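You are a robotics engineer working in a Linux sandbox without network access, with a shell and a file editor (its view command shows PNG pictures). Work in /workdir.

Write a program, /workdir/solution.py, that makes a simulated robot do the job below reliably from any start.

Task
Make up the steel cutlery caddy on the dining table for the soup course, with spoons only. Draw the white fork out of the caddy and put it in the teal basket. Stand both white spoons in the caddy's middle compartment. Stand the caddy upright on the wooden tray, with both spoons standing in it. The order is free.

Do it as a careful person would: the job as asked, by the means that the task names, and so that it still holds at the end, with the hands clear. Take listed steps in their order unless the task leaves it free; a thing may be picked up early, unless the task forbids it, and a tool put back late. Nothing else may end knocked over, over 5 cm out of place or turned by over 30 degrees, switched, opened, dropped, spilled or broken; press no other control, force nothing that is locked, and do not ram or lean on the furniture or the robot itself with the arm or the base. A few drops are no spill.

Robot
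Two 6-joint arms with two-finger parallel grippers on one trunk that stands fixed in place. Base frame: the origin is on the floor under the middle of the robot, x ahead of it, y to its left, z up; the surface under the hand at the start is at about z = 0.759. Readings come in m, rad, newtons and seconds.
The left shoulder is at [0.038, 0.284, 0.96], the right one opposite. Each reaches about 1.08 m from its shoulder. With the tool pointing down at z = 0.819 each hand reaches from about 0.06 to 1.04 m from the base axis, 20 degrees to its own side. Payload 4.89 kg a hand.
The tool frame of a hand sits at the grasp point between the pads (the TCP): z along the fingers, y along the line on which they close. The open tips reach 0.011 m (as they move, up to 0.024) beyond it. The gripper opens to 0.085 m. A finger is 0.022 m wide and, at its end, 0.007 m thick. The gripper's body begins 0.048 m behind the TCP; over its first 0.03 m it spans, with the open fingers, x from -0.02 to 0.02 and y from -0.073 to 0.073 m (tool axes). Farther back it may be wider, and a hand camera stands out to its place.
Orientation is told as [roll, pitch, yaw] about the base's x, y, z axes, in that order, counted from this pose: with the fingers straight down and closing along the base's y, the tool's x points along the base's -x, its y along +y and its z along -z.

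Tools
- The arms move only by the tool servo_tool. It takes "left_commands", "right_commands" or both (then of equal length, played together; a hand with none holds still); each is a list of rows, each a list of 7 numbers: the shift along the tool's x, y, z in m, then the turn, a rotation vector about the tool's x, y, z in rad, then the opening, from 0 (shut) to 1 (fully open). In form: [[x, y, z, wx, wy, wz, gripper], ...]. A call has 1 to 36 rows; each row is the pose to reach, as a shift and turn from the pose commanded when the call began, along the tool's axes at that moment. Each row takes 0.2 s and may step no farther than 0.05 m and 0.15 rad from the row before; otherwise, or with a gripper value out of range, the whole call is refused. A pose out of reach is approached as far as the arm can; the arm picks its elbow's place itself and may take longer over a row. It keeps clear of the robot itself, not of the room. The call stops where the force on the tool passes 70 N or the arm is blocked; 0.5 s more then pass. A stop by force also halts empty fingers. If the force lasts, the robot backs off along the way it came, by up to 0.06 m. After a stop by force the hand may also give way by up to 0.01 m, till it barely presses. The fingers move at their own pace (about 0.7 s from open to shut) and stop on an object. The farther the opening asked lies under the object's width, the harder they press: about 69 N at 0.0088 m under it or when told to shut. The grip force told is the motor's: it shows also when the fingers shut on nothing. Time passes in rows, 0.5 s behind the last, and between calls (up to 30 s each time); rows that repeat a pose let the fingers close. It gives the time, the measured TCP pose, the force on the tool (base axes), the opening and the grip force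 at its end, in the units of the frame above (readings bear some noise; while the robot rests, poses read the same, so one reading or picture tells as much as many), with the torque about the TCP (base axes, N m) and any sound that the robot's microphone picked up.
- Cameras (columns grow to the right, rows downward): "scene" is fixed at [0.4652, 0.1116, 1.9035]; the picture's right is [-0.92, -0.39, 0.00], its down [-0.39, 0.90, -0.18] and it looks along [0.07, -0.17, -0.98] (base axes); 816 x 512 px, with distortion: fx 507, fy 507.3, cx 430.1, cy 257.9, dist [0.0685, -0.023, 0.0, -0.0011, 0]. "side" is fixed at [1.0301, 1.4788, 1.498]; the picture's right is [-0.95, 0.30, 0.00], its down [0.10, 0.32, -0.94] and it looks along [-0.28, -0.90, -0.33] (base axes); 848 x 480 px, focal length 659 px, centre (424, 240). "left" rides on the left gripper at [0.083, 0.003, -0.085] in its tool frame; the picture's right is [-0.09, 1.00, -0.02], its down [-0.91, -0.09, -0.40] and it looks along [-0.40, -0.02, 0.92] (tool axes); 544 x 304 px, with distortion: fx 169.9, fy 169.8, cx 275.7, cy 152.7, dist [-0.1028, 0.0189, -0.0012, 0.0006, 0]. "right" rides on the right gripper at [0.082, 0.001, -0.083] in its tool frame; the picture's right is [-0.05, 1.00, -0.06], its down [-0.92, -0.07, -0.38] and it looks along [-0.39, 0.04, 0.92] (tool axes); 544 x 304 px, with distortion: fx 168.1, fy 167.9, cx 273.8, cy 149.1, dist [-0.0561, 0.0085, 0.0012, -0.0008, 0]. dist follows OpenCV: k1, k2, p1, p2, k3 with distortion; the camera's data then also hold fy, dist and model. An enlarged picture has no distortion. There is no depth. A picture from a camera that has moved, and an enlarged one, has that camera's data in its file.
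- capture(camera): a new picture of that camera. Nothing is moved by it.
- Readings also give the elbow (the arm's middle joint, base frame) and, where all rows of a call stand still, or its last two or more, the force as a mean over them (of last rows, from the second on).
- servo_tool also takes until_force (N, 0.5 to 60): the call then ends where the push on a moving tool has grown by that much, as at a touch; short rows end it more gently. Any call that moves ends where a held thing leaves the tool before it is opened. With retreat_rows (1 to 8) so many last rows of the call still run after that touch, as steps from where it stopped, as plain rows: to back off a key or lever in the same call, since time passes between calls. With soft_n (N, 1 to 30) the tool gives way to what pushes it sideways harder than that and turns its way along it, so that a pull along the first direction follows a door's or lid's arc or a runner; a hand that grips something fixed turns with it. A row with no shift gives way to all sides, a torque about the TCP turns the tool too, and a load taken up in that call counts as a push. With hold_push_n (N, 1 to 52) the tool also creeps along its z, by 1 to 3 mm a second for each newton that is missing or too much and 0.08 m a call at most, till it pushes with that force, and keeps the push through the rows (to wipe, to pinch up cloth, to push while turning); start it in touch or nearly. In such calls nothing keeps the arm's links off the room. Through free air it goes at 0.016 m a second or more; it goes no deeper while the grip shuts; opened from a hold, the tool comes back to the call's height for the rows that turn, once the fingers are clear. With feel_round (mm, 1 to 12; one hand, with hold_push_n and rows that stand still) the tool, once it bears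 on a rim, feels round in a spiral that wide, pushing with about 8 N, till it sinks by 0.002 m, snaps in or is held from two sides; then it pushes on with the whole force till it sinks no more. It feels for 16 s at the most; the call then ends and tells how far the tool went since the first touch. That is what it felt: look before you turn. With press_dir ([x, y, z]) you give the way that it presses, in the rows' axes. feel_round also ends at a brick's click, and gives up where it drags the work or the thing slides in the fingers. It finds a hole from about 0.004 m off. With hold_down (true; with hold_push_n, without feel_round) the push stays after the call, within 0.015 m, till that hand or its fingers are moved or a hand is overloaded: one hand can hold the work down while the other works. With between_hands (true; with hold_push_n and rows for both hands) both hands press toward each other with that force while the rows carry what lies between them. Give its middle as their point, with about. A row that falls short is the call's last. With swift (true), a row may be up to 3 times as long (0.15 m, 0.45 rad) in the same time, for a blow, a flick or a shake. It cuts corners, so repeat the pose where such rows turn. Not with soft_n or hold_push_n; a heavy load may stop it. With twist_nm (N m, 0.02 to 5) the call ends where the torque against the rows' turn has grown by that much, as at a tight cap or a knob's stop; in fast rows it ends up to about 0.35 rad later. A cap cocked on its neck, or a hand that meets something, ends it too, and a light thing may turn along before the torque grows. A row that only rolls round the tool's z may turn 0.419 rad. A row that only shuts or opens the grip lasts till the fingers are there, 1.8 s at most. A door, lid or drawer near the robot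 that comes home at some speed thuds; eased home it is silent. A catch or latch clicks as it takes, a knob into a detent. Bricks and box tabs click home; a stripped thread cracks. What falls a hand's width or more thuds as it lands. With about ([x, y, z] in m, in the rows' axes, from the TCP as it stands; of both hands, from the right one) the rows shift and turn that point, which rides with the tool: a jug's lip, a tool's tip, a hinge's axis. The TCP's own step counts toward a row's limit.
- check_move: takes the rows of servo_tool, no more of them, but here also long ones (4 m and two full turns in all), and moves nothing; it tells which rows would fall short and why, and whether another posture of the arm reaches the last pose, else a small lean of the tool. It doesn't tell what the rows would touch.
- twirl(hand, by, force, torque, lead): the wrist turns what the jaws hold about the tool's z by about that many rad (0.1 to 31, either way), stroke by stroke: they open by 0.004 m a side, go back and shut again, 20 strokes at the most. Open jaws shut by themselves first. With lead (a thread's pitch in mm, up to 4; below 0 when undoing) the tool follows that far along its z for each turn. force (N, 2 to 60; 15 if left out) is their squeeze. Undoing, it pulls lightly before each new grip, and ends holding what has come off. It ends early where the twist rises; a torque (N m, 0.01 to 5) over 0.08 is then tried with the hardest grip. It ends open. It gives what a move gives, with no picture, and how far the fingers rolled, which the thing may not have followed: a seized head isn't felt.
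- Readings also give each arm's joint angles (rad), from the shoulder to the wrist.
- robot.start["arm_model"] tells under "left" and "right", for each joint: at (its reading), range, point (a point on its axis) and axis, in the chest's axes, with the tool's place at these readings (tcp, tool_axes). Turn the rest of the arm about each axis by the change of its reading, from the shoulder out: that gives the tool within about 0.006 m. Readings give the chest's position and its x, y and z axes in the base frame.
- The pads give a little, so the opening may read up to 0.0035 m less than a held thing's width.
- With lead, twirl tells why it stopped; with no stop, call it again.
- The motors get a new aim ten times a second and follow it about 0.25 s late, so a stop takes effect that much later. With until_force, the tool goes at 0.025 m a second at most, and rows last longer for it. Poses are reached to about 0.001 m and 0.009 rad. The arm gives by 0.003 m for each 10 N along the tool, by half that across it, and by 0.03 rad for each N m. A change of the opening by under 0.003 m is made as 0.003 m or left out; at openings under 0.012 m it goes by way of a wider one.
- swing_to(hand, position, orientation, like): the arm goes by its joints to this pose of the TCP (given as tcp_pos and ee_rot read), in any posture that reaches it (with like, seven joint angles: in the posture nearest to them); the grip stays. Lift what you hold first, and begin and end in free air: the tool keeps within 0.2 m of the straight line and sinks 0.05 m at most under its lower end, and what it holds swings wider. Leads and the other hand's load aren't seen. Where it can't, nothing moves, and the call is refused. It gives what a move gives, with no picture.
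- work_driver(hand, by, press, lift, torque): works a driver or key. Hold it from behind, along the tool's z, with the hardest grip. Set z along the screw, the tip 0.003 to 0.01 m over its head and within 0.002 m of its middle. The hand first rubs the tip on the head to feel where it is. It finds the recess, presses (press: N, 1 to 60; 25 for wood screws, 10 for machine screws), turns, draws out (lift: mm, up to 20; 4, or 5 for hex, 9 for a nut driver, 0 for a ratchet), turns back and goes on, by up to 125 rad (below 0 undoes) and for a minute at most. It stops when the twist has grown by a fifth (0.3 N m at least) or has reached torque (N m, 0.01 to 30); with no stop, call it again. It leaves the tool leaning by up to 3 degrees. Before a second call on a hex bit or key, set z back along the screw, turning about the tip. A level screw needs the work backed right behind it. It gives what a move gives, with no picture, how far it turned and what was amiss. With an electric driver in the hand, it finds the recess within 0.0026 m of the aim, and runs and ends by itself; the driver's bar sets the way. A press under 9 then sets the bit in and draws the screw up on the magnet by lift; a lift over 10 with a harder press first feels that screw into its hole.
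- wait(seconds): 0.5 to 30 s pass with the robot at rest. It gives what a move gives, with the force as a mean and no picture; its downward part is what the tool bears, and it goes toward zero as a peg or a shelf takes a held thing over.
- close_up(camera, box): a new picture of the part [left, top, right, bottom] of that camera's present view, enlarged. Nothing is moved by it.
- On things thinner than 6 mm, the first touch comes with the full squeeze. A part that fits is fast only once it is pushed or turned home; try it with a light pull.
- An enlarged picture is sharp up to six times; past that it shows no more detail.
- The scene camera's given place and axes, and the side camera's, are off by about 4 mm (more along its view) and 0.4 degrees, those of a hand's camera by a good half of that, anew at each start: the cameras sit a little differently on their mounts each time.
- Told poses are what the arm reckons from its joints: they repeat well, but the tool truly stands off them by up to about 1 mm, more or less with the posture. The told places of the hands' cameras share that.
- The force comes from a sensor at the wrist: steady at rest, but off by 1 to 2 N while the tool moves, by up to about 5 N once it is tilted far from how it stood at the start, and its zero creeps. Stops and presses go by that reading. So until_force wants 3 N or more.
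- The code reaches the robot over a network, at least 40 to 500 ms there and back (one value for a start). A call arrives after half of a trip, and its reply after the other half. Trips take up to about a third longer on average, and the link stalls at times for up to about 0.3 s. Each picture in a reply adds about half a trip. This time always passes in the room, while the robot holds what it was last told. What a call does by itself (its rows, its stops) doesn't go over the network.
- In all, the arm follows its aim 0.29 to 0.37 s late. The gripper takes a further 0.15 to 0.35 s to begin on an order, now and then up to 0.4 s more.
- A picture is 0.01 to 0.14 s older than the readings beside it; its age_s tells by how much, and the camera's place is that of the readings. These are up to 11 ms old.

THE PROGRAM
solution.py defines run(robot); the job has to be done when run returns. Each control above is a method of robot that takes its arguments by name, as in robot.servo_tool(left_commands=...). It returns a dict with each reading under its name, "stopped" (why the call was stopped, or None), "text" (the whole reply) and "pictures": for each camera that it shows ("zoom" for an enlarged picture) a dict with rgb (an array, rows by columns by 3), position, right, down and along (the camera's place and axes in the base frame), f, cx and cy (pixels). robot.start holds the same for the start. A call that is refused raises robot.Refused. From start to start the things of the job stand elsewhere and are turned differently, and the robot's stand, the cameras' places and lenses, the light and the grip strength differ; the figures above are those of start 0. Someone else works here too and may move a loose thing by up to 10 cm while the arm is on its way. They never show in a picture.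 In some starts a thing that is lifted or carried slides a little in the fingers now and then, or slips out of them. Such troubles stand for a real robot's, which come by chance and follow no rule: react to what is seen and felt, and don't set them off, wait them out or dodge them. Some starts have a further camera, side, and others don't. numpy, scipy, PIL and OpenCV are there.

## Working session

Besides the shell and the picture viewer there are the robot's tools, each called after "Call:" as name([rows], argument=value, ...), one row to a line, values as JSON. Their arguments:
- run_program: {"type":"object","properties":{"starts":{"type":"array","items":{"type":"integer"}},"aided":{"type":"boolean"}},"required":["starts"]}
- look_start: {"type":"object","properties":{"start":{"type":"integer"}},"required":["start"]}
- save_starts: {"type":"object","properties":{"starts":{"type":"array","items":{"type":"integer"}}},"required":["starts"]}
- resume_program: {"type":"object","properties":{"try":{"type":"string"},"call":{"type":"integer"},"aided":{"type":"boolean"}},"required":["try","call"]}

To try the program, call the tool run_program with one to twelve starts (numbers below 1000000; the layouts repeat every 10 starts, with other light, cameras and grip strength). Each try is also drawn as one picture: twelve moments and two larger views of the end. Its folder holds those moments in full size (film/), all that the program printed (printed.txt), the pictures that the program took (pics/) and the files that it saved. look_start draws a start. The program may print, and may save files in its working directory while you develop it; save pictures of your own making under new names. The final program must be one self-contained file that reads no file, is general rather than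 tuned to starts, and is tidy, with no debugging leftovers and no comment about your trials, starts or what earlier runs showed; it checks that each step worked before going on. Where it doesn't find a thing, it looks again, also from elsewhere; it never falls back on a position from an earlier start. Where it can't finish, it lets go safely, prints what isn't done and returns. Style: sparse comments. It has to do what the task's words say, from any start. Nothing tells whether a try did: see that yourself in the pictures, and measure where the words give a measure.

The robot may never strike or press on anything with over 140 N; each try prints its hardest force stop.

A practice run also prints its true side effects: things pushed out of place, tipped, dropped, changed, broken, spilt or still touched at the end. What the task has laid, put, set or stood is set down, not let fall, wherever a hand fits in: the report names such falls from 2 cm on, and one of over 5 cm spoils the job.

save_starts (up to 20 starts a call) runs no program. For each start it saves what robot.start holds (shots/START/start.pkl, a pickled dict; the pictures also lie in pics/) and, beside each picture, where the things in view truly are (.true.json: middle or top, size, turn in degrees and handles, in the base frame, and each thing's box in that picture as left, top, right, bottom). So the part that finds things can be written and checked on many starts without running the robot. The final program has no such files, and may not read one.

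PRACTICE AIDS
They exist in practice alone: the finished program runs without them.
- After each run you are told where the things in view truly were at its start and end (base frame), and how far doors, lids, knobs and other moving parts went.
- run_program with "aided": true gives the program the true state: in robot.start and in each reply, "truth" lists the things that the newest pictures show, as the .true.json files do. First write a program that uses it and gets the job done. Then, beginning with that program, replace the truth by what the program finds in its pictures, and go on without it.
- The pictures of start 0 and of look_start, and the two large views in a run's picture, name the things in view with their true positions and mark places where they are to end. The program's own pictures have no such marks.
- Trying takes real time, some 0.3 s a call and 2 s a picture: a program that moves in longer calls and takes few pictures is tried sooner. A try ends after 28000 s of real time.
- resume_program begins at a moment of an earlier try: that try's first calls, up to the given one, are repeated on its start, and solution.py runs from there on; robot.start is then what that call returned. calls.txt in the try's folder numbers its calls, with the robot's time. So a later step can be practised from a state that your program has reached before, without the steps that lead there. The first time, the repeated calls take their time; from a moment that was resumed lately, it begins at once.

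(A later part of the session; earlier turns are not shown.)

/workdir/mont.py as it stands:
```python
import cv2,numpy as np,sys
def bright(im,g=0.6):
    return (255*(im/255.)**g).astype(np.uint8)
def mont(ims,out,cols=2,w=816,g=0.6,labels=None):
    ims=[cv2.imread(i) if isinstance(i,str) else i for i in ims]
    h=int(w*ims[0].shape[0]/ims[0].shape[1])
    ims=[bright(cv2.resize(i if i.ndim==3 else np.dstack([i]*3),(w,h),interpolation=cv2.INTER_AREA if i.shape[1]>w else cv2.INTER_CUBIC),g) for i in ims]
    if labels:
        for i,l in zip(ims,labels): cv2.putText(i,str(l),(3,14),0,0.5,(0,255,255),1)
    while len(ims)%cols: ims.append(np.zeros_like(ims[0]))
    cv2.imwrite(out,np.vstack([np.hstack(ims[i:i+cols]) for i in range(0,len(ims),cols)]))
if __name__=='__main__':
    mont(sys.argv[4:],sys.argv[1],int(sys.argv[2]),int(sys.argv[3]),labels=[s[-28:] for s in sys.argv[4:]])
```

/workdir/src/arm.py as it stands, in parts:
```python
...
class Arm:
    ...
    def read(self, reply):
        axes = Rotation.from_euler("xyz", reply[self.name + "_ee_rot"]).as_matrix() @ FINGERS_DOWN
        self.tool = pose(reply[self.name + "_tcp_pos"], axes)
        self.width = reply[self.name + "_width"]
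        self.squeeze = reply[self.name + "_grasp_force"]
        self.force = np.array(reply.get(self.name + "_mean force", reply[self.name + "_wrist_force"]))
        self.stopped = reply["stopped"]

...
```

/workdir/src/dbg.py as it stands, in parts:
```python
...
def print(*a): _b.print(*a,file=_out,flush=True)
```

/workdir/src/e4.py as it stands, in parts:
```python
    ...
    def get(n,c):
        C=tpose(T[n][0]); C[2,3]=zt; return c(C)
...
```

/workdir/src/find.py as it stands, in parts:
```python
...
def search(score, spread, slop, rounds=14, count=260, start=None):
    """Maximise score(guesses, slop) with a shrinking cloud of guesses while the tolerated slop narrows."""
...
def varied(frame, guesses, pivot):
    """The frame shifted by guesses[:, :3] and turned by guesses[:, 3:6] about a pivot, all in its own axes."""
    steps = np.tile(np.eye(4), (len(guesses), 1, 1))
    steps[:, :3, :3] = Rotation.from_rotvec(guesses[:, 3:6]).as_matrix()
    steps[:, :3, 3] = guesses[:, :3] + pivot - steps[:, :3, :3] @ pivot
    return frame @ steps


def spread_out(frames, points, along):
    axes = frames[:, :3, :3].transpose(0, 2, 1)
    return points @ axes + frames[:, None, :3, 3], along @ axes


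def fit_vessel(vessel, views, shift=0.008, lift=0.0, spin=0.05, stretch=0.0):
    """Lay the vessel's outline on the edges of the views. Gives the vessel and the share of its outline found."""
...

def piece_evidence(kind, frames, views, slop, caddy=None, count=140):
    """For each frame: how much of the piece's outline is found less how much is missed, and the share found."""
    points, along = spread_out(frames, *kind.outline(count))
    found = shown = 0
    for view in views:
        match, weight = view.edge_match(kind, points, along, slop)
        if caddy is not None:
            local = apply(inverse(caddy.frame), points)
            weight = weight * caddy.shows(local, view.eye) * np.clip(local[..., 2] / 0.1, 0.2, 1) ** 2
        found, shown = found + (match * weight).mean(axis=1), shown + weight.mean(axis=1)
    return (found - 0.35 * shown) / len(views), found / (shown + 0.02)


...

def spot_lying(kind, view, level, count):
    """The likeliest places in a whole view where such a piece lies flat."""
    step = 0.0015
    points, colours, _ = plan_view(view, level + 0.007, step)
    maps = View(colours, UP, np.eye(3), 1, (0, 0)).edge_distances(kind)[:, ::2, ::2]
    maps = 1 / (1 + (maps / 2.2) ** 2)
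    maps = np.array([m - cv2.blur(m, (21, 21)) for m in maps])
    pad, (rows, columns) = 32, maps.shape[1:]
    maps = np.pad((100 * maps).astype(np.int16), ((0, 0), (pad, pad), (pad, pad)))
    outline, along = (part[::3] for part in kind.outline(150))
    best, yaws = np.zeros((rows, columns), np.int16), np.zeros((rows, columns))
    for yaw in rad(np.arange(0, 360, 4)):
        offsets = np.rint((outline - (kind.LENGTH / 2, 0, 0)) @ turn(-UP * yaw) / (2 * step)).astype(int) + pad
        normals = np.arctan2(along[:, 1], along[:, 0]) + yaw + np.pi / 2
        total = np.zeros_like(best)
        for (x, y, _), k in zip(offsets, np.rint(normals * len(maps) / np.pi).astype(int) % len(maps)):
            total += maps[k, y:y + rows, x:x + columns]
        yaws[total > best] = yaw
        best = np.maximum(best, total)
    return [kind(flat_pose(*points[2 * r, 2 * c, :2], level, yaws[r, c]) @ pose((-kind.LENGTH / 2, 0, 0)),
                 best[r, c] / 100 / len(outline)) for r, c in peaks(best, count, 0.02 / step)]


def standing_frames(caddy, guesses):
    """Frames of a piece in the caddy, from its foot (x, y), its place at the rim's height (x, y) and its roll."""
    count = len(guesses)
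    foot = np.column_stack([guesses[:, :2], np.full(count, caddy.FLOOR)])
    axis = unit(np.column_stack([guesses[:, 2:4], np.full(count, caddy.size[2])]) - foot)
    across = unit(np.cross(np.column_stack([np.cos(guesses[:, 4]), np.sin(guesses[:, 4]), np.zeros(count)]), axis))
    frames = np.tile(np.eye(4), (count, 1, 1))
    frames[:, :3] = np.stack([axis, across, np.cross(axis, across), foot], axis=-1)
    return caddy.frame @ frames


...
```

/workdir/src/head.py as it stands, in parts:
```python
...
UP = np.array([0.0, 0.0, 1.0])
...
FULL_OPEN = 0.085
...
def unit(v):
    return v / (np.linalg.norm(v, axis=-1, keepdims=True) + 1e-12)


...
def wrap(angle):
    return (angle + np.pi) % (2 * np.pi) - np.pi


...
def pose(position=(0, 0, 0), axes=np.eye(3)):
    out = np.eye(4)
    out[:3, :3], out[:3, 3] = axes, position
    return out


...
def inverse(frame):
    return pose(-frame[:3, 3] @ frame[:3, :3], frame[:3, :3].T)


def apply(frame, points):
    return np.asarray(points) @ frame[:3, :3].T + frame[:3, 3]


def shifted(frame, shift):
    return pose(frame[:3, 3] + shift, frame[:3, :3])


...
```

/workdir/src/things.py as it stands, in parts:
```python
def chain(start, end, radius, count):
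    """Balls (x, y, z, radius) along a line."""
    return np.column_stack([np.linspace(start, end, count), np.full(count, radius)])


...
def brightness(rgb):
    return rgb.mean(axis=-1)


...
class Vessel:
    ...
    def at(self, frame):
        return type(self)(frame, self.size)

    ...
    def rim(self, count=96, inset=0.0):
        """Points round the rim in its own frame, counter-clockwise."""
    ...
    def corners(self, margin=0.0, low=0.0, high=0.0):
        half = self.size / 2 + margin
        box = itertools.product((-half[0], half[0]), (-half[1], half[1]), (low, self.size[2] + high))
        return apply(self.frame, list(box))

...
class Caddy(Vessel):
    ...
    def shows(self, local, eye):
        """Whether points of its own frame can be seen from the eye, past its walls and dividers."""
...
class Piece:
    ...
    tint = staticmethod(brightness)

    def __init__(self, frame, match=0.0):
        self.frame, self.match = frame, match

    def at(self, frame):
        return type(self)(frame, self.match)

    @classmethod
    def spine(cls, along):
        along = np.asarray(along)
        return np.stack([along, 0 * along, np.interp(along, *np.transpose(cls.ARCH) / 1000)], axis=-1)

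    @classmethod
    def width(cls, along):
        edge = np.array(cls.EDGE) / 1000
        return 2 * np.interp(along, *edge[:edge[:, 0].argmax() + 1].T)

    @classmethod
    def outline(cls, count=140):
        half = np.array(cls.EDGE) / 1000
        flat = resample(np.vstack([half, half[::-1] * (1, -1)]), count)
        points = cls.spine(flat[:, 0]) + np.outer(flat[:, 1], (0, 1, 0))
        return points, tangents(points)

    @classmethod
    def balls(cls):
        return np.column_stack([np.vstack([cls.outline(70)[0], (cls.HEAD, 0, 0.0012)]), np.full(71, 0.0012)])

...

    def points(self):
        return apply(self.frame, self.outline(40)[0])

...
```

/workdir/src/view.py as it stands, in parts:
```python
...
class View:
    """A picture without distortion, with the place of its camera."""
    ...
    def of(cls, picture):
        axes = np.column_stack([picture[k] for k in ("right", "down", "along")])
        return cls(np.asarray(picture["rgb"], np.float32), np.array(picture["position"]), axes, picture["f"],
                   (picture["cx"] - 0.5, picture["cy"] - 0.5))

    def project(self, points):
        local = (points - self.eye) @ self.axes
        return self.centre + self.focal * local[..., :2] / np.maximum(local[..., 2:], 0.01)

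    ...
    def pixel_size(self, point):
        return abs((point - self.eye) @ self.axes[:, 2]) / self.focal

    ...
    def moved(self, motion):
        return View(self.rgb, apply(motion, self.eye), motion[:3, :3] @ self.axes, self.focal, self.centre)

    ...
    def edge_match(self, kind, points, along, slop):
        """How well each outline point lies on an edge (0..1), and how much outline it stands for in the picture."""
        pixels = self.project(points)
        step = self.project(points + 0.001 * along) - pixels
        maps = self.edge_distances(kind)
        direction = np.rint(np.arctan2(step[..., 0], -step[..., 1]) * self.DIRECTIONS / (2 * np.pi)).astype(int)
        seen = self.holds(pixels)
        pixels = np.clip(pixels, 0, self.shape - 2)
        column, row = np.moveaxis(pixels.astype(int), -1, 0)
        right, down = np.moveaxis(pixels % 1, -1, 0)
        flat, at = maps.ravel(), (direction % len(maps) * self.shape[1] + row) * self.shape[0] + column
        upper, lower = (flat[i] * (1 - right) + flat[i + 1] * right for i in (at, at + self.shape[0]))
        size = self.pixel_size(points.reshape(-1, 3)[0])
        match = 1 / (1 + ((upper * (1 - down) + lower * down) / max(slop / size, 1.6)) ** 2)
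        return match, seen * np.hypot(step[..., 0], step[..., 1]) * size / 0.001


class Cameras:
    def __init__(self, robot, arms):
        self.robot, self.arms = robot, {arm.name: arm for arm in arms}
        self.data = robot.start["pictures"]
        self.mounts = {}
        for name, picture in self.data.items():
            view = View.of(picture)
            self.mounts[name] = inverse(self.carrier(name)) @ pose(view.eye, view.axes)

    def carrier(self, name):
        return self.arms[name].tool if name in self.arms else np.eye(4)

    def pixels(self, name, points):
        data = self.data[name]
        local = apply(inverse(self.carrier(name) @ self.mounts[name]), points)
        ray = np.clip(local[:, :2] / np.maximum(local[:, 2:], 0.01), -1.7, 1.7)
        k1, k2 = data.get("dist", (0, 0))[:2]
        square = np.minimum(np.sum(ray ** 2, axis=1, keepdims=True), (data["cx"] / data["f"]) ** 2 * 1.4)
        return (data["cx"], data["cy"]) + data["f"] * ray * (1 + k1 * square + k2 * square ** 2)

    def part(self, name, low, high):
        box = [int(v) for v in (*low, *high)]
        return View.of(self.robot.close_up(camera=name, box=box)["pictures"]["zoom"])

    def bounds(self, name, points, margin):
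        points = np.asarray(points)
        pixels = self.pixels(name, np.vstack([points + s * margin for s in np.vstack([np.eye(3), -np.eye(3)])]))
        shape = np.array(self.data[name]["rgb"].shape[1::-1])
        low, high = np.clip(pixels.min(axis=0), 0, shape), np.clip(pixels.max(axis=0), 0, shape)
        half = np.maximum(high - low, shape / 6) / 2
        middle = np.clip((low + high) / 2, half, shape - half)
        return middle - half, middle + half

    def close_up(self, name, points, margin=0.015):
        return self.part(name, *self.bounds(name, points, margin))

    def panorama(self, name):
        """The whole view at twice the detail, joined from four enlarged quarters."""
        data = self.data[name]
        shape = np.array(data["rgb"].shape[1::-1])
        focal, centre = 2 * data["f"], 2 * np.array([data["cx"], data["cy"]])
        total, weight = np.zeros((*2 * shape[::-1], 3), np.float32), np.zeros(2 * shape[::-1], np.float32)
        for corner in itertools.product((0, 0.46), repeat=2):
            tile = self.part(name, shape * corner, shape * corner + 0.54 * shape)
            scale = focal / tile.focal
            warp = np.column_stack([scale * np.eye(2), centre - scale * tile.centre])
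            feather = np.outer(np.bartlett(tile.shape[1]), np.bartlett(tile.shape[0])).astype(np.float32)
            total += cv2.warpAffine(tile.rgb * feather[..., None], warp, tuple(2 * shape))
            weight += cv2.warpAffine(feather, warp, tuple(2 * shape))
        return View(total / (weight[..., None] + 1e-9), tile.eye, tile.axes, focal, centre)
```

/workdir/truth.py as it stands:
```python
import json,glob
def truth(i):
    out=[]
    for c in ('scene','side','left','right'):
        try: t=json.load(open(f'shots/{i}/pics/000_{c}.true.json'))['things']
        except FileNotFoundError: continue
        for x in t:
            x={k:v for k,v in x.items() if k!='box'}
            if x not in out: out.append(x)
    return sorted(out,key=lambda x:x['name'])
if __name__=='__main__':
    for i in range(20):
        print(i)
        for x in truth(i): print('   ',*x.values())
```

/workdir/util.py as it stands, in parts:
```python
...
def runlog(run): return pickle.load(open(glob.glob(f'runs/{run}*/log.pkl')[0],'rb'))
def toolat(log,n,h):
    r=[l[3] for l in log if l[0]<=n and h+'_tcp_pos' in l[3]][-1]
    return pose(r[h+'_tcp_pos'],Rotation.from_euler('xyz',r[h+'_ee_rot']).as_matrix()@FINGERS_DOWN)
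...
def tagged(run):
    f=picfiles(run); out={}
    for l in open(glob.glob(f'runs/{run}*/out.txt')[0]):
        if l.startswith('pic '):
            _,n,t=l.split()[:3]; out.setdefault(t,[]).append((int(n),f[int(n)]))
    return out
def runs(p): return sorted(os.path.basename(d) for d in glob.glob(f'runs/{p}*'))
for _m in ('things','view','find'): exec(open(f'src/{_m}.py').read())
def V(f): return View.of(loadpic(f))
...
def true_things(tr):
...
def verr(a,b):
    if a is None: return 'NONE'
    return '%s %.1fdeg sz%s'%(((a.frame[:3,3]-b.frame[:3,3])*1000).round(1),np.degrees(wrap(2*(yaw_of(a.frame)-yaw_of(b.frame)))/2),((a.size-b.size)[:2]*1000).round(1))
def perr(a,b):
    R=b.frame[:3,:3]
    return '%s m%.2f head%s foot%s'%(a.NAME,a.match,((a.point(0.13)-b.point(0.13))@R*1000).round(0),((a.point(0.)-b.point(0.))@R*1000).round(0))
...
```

View /workdir/v/a.png

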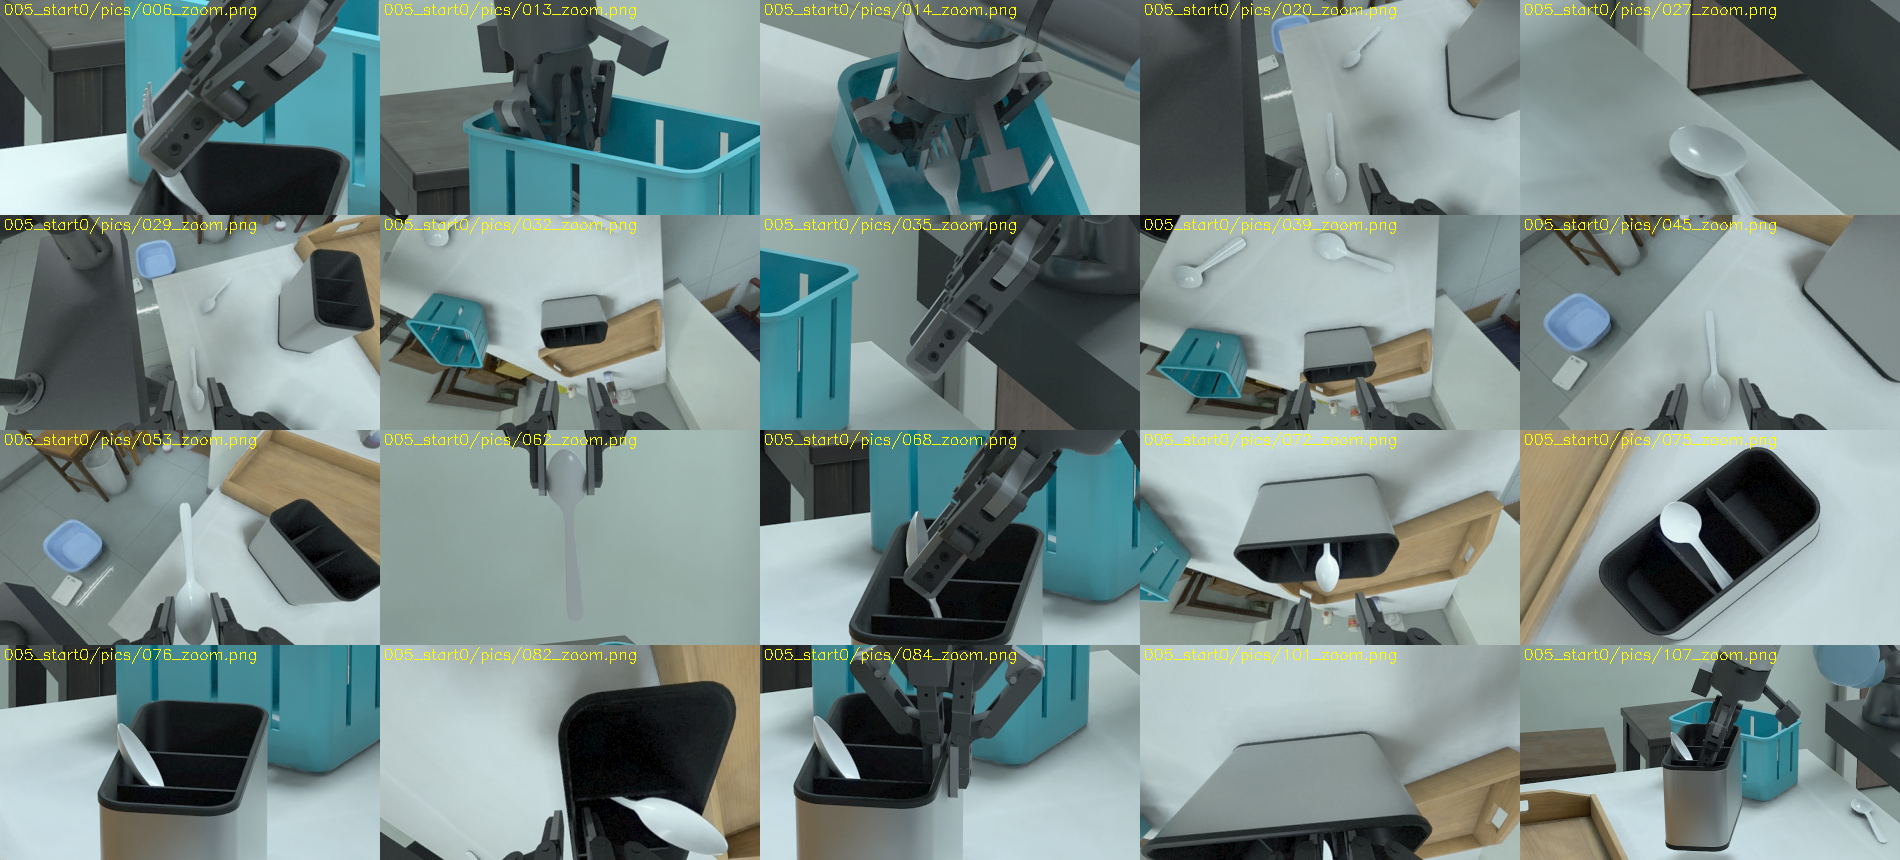

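```bash
cd /workdir && cat > t3.py <<'E'
from util import *
ims=[];lab=[]
for r in runs('006')[:6]:
    t=tagged(r); n,f=t['fingers'][0]; v=V(f); log=runlog(r)
    h=[l[2]['camera'] for l in log if l[0]==n][0]; T=toolat(log,n,h)
    im=bright(cv2.imread(f),0.5)
    for y in (-1,1):
        P=np.array([[.011,.0425*y,-.026],[.011,.0425*y,.011],[-.011,.0425*y,.011],[-.011,.0425*y,-.026]])
        cv2.polylines(im,[(v.project(apply(T,P))*16).astype(np.int32)],True,(0,0,255),1,cv2.LINE_AA,4)
    ims.append(im); lab.append(r+h); print(v.focal,v.shape)
mont(ims,'v/a.png',2,900,1,lab)
E
python3 t3.py
```

```text
432.4 [544 307]
440.6 [544 307]
421.7 [544 307]
428.6 [544 307]
424.1 [544 307]
446.6 [544 307]
```

View /workdir/v/a.png

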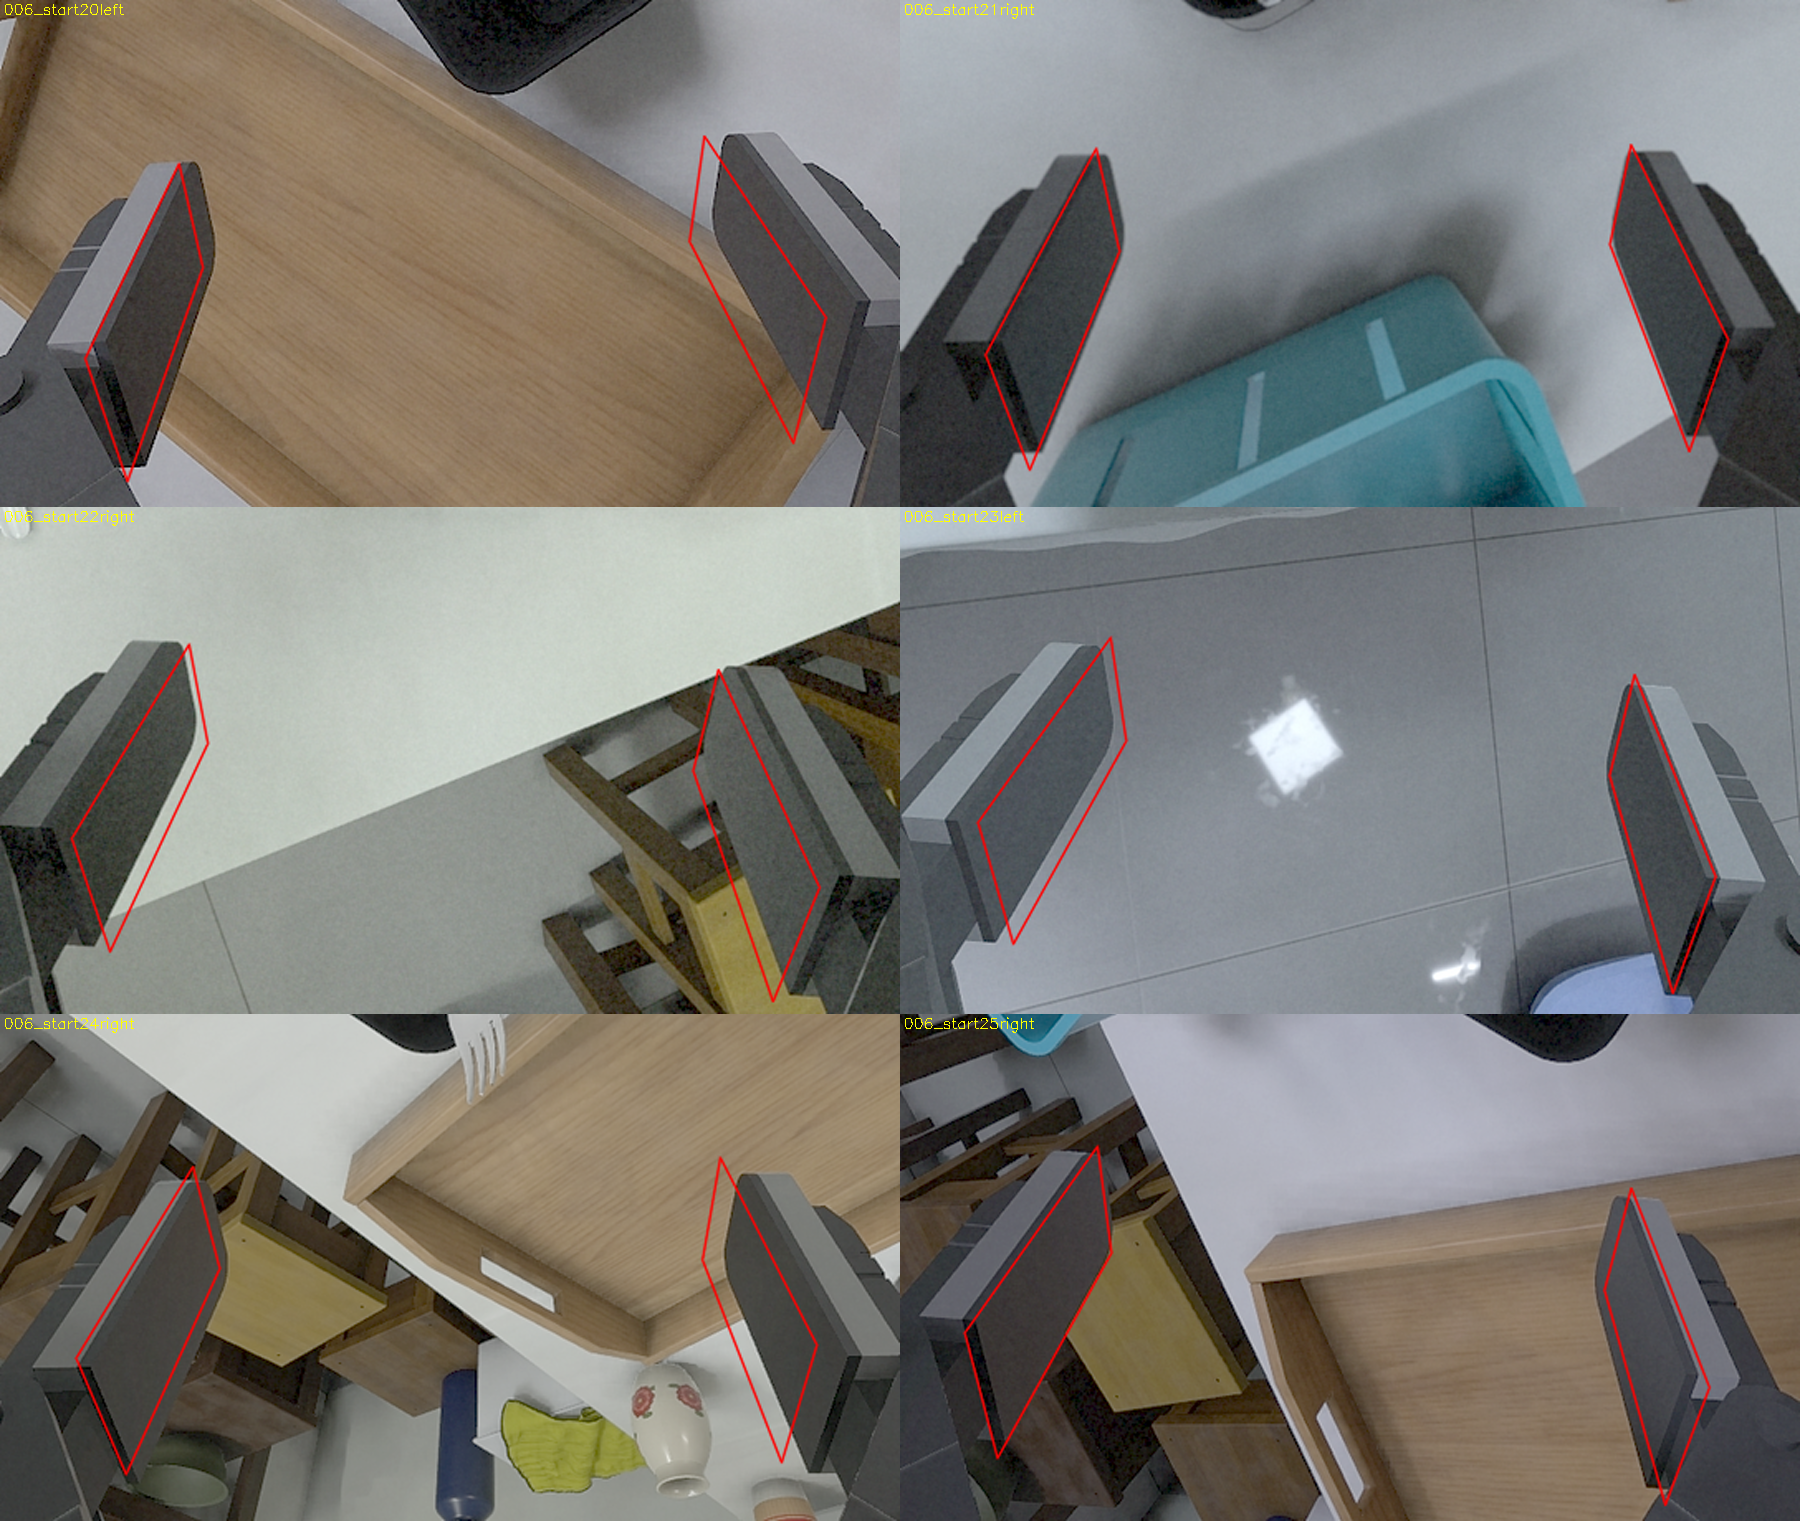

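```bash
cd /workdir && cat >> src/find.py <<'E'


def camera_error(view, tool):
    """The shift, in tool axes, that puts a hand's camera where the open finger pads show it to be."""
    inner, outer, tip, root = FULL_OPEN / 2, FULL_OPEN / 2 + 0.0072, 0.0113, -0.0262
    lines = np.array([((-0.011, inner, root), (-0.011, inner, tip - 0.004)), ((-0.007, inner, tip), (0.007, inner, tip)),
                      ((0.011, outer, root), (0.011, outer, tip - 0.004)), ((0.011, inner, root), (0.011, outer, root)),
                      ((0.0098, inner, tip - 0.0012), (0.0098, outer, tip - 0.0012)),
                      ((-0.011, inner, root), (0.011, inner, root))])
    lines = np.vstack([lines, lines * (1, -1, 1)])
    points = np.vstack([np.linspace(*line, 12)[1:-1] for line in lines])
    along = np.repeat(unit(lines[:, 1] - lines[:, 0]), 10, axis=0) @ tool[:3, :3].T

    def share(shifts, slop):
        return view.edge_match(Piece, apply(tool, points - shifts[:, None]), along, slop)[0].mean(axis=1)

    best = search(share, [0.003] * 3, 0.001, count=900)
    return best, share(best[None], 0.0)[0]
E
cat > t3.py <<'E'
from util import *
E=[]
for r in runs('006'):
    t=tagged(r); n,f=t['fingers'][0]; v=V(f); log=runlog(r)
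    h=[l[2]['camera'] for l in log if l[0]==n][0]; T=toolat(log,n,h)
    d,q=camera_error(v,T); C=true_things(log[0][3]['truth'])['caddy']
    s=''
    for n,f in t['caddyhand']:
        T=toolat(log,n,h)
        c=fit_vessel(C,[V(f).moved(pose(T[:3,:3]@d))],.005,.005,.03)[0]
        e=(c.frame[:3,3]-C.frame[:3,3])@T[:3,:3]*1000; E.append(e); s+=str(e.round(1))
    print(r,h,(d*1000).round(1),'%.2f'%q,s)
print(np.mean(E,0),np.std(E,0))
E
python3 t3.py
```

```text
006_start20 left [-2.1 -3.1 -0. ] 0.78 [0.5 0.4 0.8][0.2 0.7 1.2]
006_start21 right [ 1.3 -0.5 -2.7] 0.79 [ 0.2 -0.1  1.5]
006_start22 right [-4.2  0.1  1.8] 0.72 [-0.3 -0.5  0.3][-0.5 -0.9  1.2]
006_start23 left [-0.7  1.5  0.7] 0.80 [-0.1  0.9  0.5][-0.4  0.2  0. ]
006_start24 right [-0.2 -2.7  1.5] 0.77 [-0.1  0.8  0.4][0.8 1.  0.7]
006_start25 right [ 2.4  1.1 -3.8] 0.73 [ 0.  -1.   0.3][-0.2 -1.   0.7]
006_start26 right [-3.5  0.8  1.7] 0.73 [ 1.  -0.8  0.3][ 0.9 -1.3  0.7]
006_start27 left [-1.6  0.3 -0.9] 0.76 [ 1.1  0.3 -0.2][1.4 0.1 0.2]
006_start28 right [ 1.  -0.2 -2.1] 0.85 [ 0.2 -0.5  1.2][-0.2  0.6  0.9]
006_start9 right [-0.   1.6 -3.1] 0.66 [-0.7 -0.9 -0.7][ 0.8 -0.2 -0.6]
[ 0.2388 -0.109   0.4959] [0.5923 0.73   0.576 ]
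```

```bash
cd /workdir && cp -r src src_v0 && python3 - <<'E'
import re
v=open('src/view.py').read()
v=v.replace('''        return match, seen * np.hypot(step[..., 0], step[..., 1]) * size / 0.001

''','''        return match, seen * np.hypot(step[..., 0], step[..., 1]) * size / 0.001

    def visible(self, points):
        return 1.0

    def whiteness(self, kind, frames):
        return 0.0


class Peek(View):
    """A view into the caddy, in the caddy's own frame, where cutlery shows white on black."""

    def __init__(self, view, caddy):
        view = view.crop(caddy.corners(low=0.1, high=0.04), 0.015).moved(inverse(caddy.frame))
        super().__init__(view.rgb, view.eye, view.axes, view.focal, view.centre)
        self.caddy = caddy.at(np.eye(4))
        self.step = self.pixel_size(UP * caddy.size[2])
        grey = cv2.GaussianBlur(brightness(self.rgb), (0, 0), 1.0)
        grey /= np.percentile(grey, 97)
        inside = self.filled(caddy.rim(inset=0.003))
        white = cv2.morphologyEx(inside * (grey > 0.36), cv2.MORPH_OPEN, self.brush(0.0045))
        self.content = white.astype(float) - inside * (grey < 0.2)
        self.unclaimed = np.ones_like(inside)

    def crop(self, points, margin):
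        return self

    def brush(self, width):
        return cv2.getStructuringElement(cv2.MORPH_ELLIPSE, (int(width / self.step) | 1,) * 2)

    def filled(self, outline):
        return cv2.fillPoly(np.zeros(self.shape[::-1], np.uint8), [np.rint(self.project(outline)).astype(np.int32)], 1)

    def sample(self, image, points):
        pixels = np.rint(np.clip(self.project(points), 0, self.shape - 1)).astype(int)
        return image[pixels[..., 1], pixels[..., 0]]

    def claim(self, pieces):
        """Leave out of account what these pieces cover."""
        self.unclaimed[:] = 1
        for piece in pieces:
            self.unclaimed *= 1 - cv2.dilate(self.filled(piece.points(140)), self.brush(0.005))

    def unclaimed_white(self):
        return np.sum(self.unclaimed * (self.content > 0)) * self.step ** 2

    def visible(self, points):
        lit = np.clip(points[..., 2] / 0.1, 0.2, 1) ** 2
        return lit * self.caddy.shows(points, self.eye) * self.sample(self.unclaimed, points)

    def whiteness(self, kind, frames):
        face, area = kind.face()
        points = spread_out(frames, face, face)[0]
        facing = np.abs(np.sum(unit(self.eye - points) * frames[:, None, :3, 2], axis=-1))
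        return (self.sample(self.content, points) * self.visible(points) * np.maximum(facing, 0.2)) @ area

''')
v=v.replace('''        self.mounts = {}
''','''        self.mounts, self.checked = {}, set()
''')
v=v.replace('''    def panorama(self, name):''','''    def calibrate(self, arm):
        """Correct the place of a hand's camera by its own open fingers."""
        if arm.name not in self.checked and arm.width > FULL_OPEN - 0.001:
            pads = apply(arm.tool, list(itertools.product((-0.011, 0.011), (-0.055, 0.055), (-0.015, 0.012))))
            error, share = camera_error(self.close_up(arm.name, pads, 0.005), arm.tool)
            if share > 0.58:
                self.mounts[arm.name][:3, 3] += error
                self.checked.add(arm.name)

    def panorama(self, name):''')
v=v.replace('''        return View.of(self.robot.close_up(camera=name, box=box)["pictures"]["zoom"])
''','''        view = View.of(self.robot.close_up(camera=name, box=box)["pictures"]["zoom"])
        view.eye = view.eye + self.carrier(name)[:3, :3] @ self.errors.get(name, np.zeros(3))
        return view
''').replace("self.mounts, self.checked = {}, set()","self.mounts, self.errors = {}, {}").replace("not in self.checked","not in self.errors").replace('''                self.mounts[arm.name][:3, 3] += error
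                self.checked.add(arm.name)
''','''                self.errors[arm.name] = error
''')
open('src/view.py','w').write(v)

t=open('src/things.py').read()
t=t.replace('''    @classmethod
    def balls(cls):
        return np.column_stack([np.vstack([cls.outline(70)[0], (cls.HEAD, 0, 0.0012)]), np.full(71, 0.0012)])
''','''    @classmethod
    @functools.lru_cache(maxsize=None)
    def face(cls):
        """Points spread over its neck and head, and the share of that area for which each stands."""
        along, across = np.repeat(np.linspace(0.08, cls.LENGTH - 0.003, 15), 4), np.tile((-0.4, -0.13, 0.13, 0.4), 15)
        width = cls.width(along)
        return cls.spine(along) + np.outer(across * width, (0, 1, 0)), width / width.sum()

    @classmethod
    def balls(cls):
        keel = chain((cls.HEAD - 0.008, 0, 0.0015), (cls.HEAD + 0.008, 0, 0.0015), 0.0012, 4)
        return np.vstack([np.column_stack([cls.outline(70)[0], np.full(70, 0.0012)]), keel])
''')
t=t.replace('''    @classmethod
    def outline(cls, count=140):''','''    @classmethod
    @functools.lru_cache(maxsize=None)
    def outline(cls, count=140):''')
t=t.replace('''    def points(self):
        return apply(self.frame, self.outline(40)[0])''','''    def points(self, count=40):
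        return apply(self.frame, self.outline(count)[0])''')
open('src/things.py','w').write(t)

f=open('src/find.py').read()
a=f.index('def piece_evidence'); b=f.index('def spot_lying')
f=f[:a]+'''def piece_evidence(kind, frames, views, slop, count=140):
    """For each frame: how much of the piece is found less how much is missed, and the share of its outline found."""
    points, along = spread_out(frames, *kind.outline(count))
    found = shown = white = 0
    for view in views:
        match, weight = view.edge_match(kind, points, along, slop)
        weight = weight * view.visible(points)
        found, shown = found + (match * weight).mean(axis=1), shown + weight.mean(axis=1)
        white = white + view.whiteness(kind, frames)
    return (found - 0.35 * shown + 0.3 * white) / len(views), found / (shown + 0.02)


def fit_piece(piece, views, shift, spin, pivot=None):
    """Lay the piece's outline on the edges of the views; shift and spin tell how far off it may be, in its own axes."""
    views = [view.crop(piece.points(), 0.025 + 3 * max(shift)) for view in views]
    spread, pivot = np.array([*shift, *spin]), piece.spine(piece.HEAD if pivot is None else pivot)

    def score(guesses, slop):
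        evidence = piece_evidence(piece, varied(piece.frame, guesses, pivot), views, slop)[0]
        return evidence - 0.003 * np.sum((guesses / (spread + 1e-9)) ** 2, axis=1)

    frames = varied(piece.frame, search(score, spread, max(0.003, 0.6 * max(shift)), count=400)[None], pivot)
    return type(piece)(frames[0], piece_evidence(piece, frames, views, 0.0007)[1][0])


'''+f[b:]
a=f.index('def standing_frames'); b=f.index('def camera_error')
f=f[:a]+'''def standing_frames(guesses):
    """Frames of a piece in the caddy, from its foot (x, y), its place at the rim's height (x, y) and its roll."""
    count = len(guesses)
    foot = np.column_stack([guesses[:, :2], np.full(count, Caddy.FLOOR)])
    axis = unit(np.column_stack([guesses[:, 2:4], np.full(count, Caddy.SIZE[2])]) - foot)
    across = unit(np.cross(np.column_stack([np.cos(guesses[:, 4]), np.sin(guesses[:, 4]), np.zeros(count)]), axis))
    frames = np.tile(np.eye(4), (count, 1, 1))
    frames[:, :3] = np.stack([axis, across, np.cross(axis, across), foot], axis=-1)
    return frames


def spot_standing(kind, compartment, peeks):
    """The best fit of such a piece standing head up in one compartment, and the evidence for it."""
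    middle, half = np.array([0.059 * compartment, 0] * 2 + [0]), np.array([0.027, 0.04, 0.034, 0.05, np.pi])

    def score(guesses, slop, count=140):
        outside = np.maximum(np.abs(guesses - middle) - half, 0)[:, :4].sum(axis=1)
        return piece_evidence(kind, standing_frames(guesses), peeks, slop, count)[0] - 10 * outside

    guesses = middle + half * np.random.default_rng(0).uniform(-1, 1, (12000, 5))
    white = sum(peek.whiteness(kind, standing_frames(guesses)) for peek in peeks) / len(peeks)
    if white.max() < 0.04:
        return 0.0, None
    guesses = guesses[np.argsort(-white)[:1500]]
    guesses, finds = guesses[np.argsort(-score(guesses, 0.003, 60))], []
    while len(finds) < 5 and len(guesses):
        finds.append(search(score, (0.012, 0.012, 0.004, 0.004, 0.3), 0.003, 12, 200, guesses[0]))
        apart = np.linalg.norm(guesses[:, 2:4] - guesses[0, 2:4], axis=1)
        guesses = guesses[(apart > 0.014) | (np.abs(wrap(guesses[:, 4] - guesses[0, 4])) > 1.0)]
    frames = standing_frames(np.array(finds))
    evidence, share = piece_evidence(kind, frames, peeks, 0.0007)
    return evidence.max(), kind(frames[evidence.argmax()], share[evidence.argmax()])


def caddy_contents(kinds, peeks):
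    """Which of these pieces stand in the caddy, in its own frame: the fewest that account for the white in it."""
    kinds, pieces = list(kinds), []
    while kinds and max(peek.unclaimed_white() for peek in peeks) > 0.009 ** 2:
        finds = [spot_standing(kind, place, peeks) for kind in dict.fromkeys(kinds) for place in (-1, 0, 1)]
        evidence, piece = max(finds, key=lambda find: find[0])
        DBG("contents", [round(p.unclaimed_white() * 1e6) for p in peeks], ["%.2f" % f[0] for f in finds], piece and piece.match)
        if evidence < 0.08:
            break
        pieces.append(piece)
        kinds.remove(type(piece))
        for peek in peeks:
            peek.claim(pieces)
    return pieces


'''+f[b:]
open('src/find.py','w').write(f)
E
sed -i 's/^for _m in/DBG=print\nfor _m in/' util.py
cat > t2.py <<'E'
from util import *
import time
ims=[]
for r in runs('006'):
    t=tagged(r); log=runlog(r); T=true_things(log[0][3]['truth'])
    n,f=t['fingers'][0]; h=[l[2]['camera'] for l in log if l[0]==n][0]
    d,q=camera_error(V(f),toolat(log,n,h))
    hv=[V(f).moved(pose(toolat(log,n,h)[:3,:3]@d)) for n,f in t['caddyhand']]; sv=V(t['caddyscene'][0][1])
    off=lambda v:v.at(shifted(v.frame,(.008,-.007,.006)))
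    C,q=fit_vessel(off(T['caddy']),hv,.008,.008,.03,.015)
    print(r,'C2',verr(C,T['caddy']),'%.2f'%q)
    C=Caddy(C.frame)
    ps=[Peek(v,fit_vessel(C,[v],.008,.003,.02)[0]) for v in hv+[sv]]
    t0=time.time(); res=caddy_contents([Fork,Spoon,Spoon],ps)
    F=res[0]; F0=F.at(T['caddy'].frame@F.frame)
    print('    ',len(res),perr(F0,T['fork']),'%.1fs'%(time.time()-t0),[round(p.unclaimed_white() * 1e6) for p in ps])
E
python3 t2.py
```

```text
006_start20 C2 [-0.7  0.2 -0.6] 0.2deg sz[-0.1 -0.1] 0.93
contents [553, 547, 646] ['0.00', '0.00', '0.28', '0.00', '0.03', '0.16'] 0.7043854844372462
     1 fork m0.70 head[-3. -0. -2.] foot[-2.  0.  3.] 7.1s [0, 0, 0]
006_start21 C2 [-0.2  0.6 -0.2] -0.1deg sz[-0.4 -0.5] 0.94
contents [300, 283] ['0.00', '0.00', '0.13', '0.00', '0.00', '0.09'] 0.6362172447297493
     1 fork m0.64 head[-1. -0.  1.] foot[-1. -0.  0.] 3.6s [0, 0]
006_start22 C2 [-0.7 -0.1 -0.5] 0.2deg sz[-0.1 -0.2] 0.91
contents [559, 596, 465] ['0.00', '0.00', '0.24', '0.00', '0.00', '0.13'] 0.6611489448399558
     1 fork m0.66 head[-3. -0. -1.] foot[-3.  1.  4.] 5.5s [0, 0, 0]
006_start23 C2 [-0.1  0.5  0.1] -0.2deg sz[-0.1 -0.1] 0.94
contents [523, 390, 113] ['0.00', '0.00', '0.20', '0.00', '0.00', '0.11'] 0.6323065357493185
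     1 fork m0.63 head[-0. -0. -2.] foot[-0. -4. -0.] 5.7s [0, 0, 0]
006_start24 C2 [ 0.   1.  -1.2] -0.5deg sz[0.5 0.2] 0.94
contents [369, 378, 281] ['0.00', '0.00', '0.21', '0.00', '0.00', '0.14'] 0.6881786665104471
     1 fork m0.69 head[-1.  0. -0.] foot[-1. -1.  2.] 5.6s [0, 0, 0]
006_start25 C2 [-0.5 -0.9 -0. ] -0.5deg sz[-0.2 -0.3] 0.93
contents [429, 350, 278] ['0.00', '0.00', '0.22', '0.00', '0.00', '0.14'] 0.72033875529303
     1 fork m0.72 head[-2.  0. -1.] foot[-2. -0.  2.] 5.5s [0, 0, 0]
006_start26 C2 [-1.4  0.3 -0.6] -0.6deg sz[ 0.3 -0. ] 0.92
contents [568, 568, 433] ['0.00', '0.00', '0.25', '0.00', '0.04', '0.15'] 0.6578193782623062
     1 fork m0.66 head[-2. -1. -0.] foot[-2.  1.  4.] 7.3s [0, 0, 0]
006_start27 C2 [-1.2 -0.5 -0.4] -0.4deg sz[0.3 0.2] 0.90
contents [387, 519, 496] ['0.00', '0.00', '0.22', '0.00', '0.00', '0.14'] 0.6964300263560195
     1 fork m0.70 head[-1.  1. -1.] foot[-1. -0.  2.] 6.0s [0, 0, 0]
006_start28 C2 [-0.1  0.1 -1.5] 0.2deg sz[ 0.7 -0.2] 0.94
contents [459, 375, 451] ['0.00', '0.00', '0.25', '0.00', '0.00', '0.14'] 0.7059460396658805
     1 fork m0.71 head[-2. -1. -1.] foot[-2. -2.  2.] 6.0s [0, 0, 0]
006_start9 C2 [ 0.1 -0.3 -2.8] 0.1deg sz[2.2 1.1] 0.93
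contents [351, 311, 522] ['0.00', '0.00', '0.28', '0.00', '0.00', '0.13'] 0.7498262019306998
     1 fork m0.75 head[-1. -0.  0.] foot[-1. -0.  1.] 5.7s [0, 0, 0]
```

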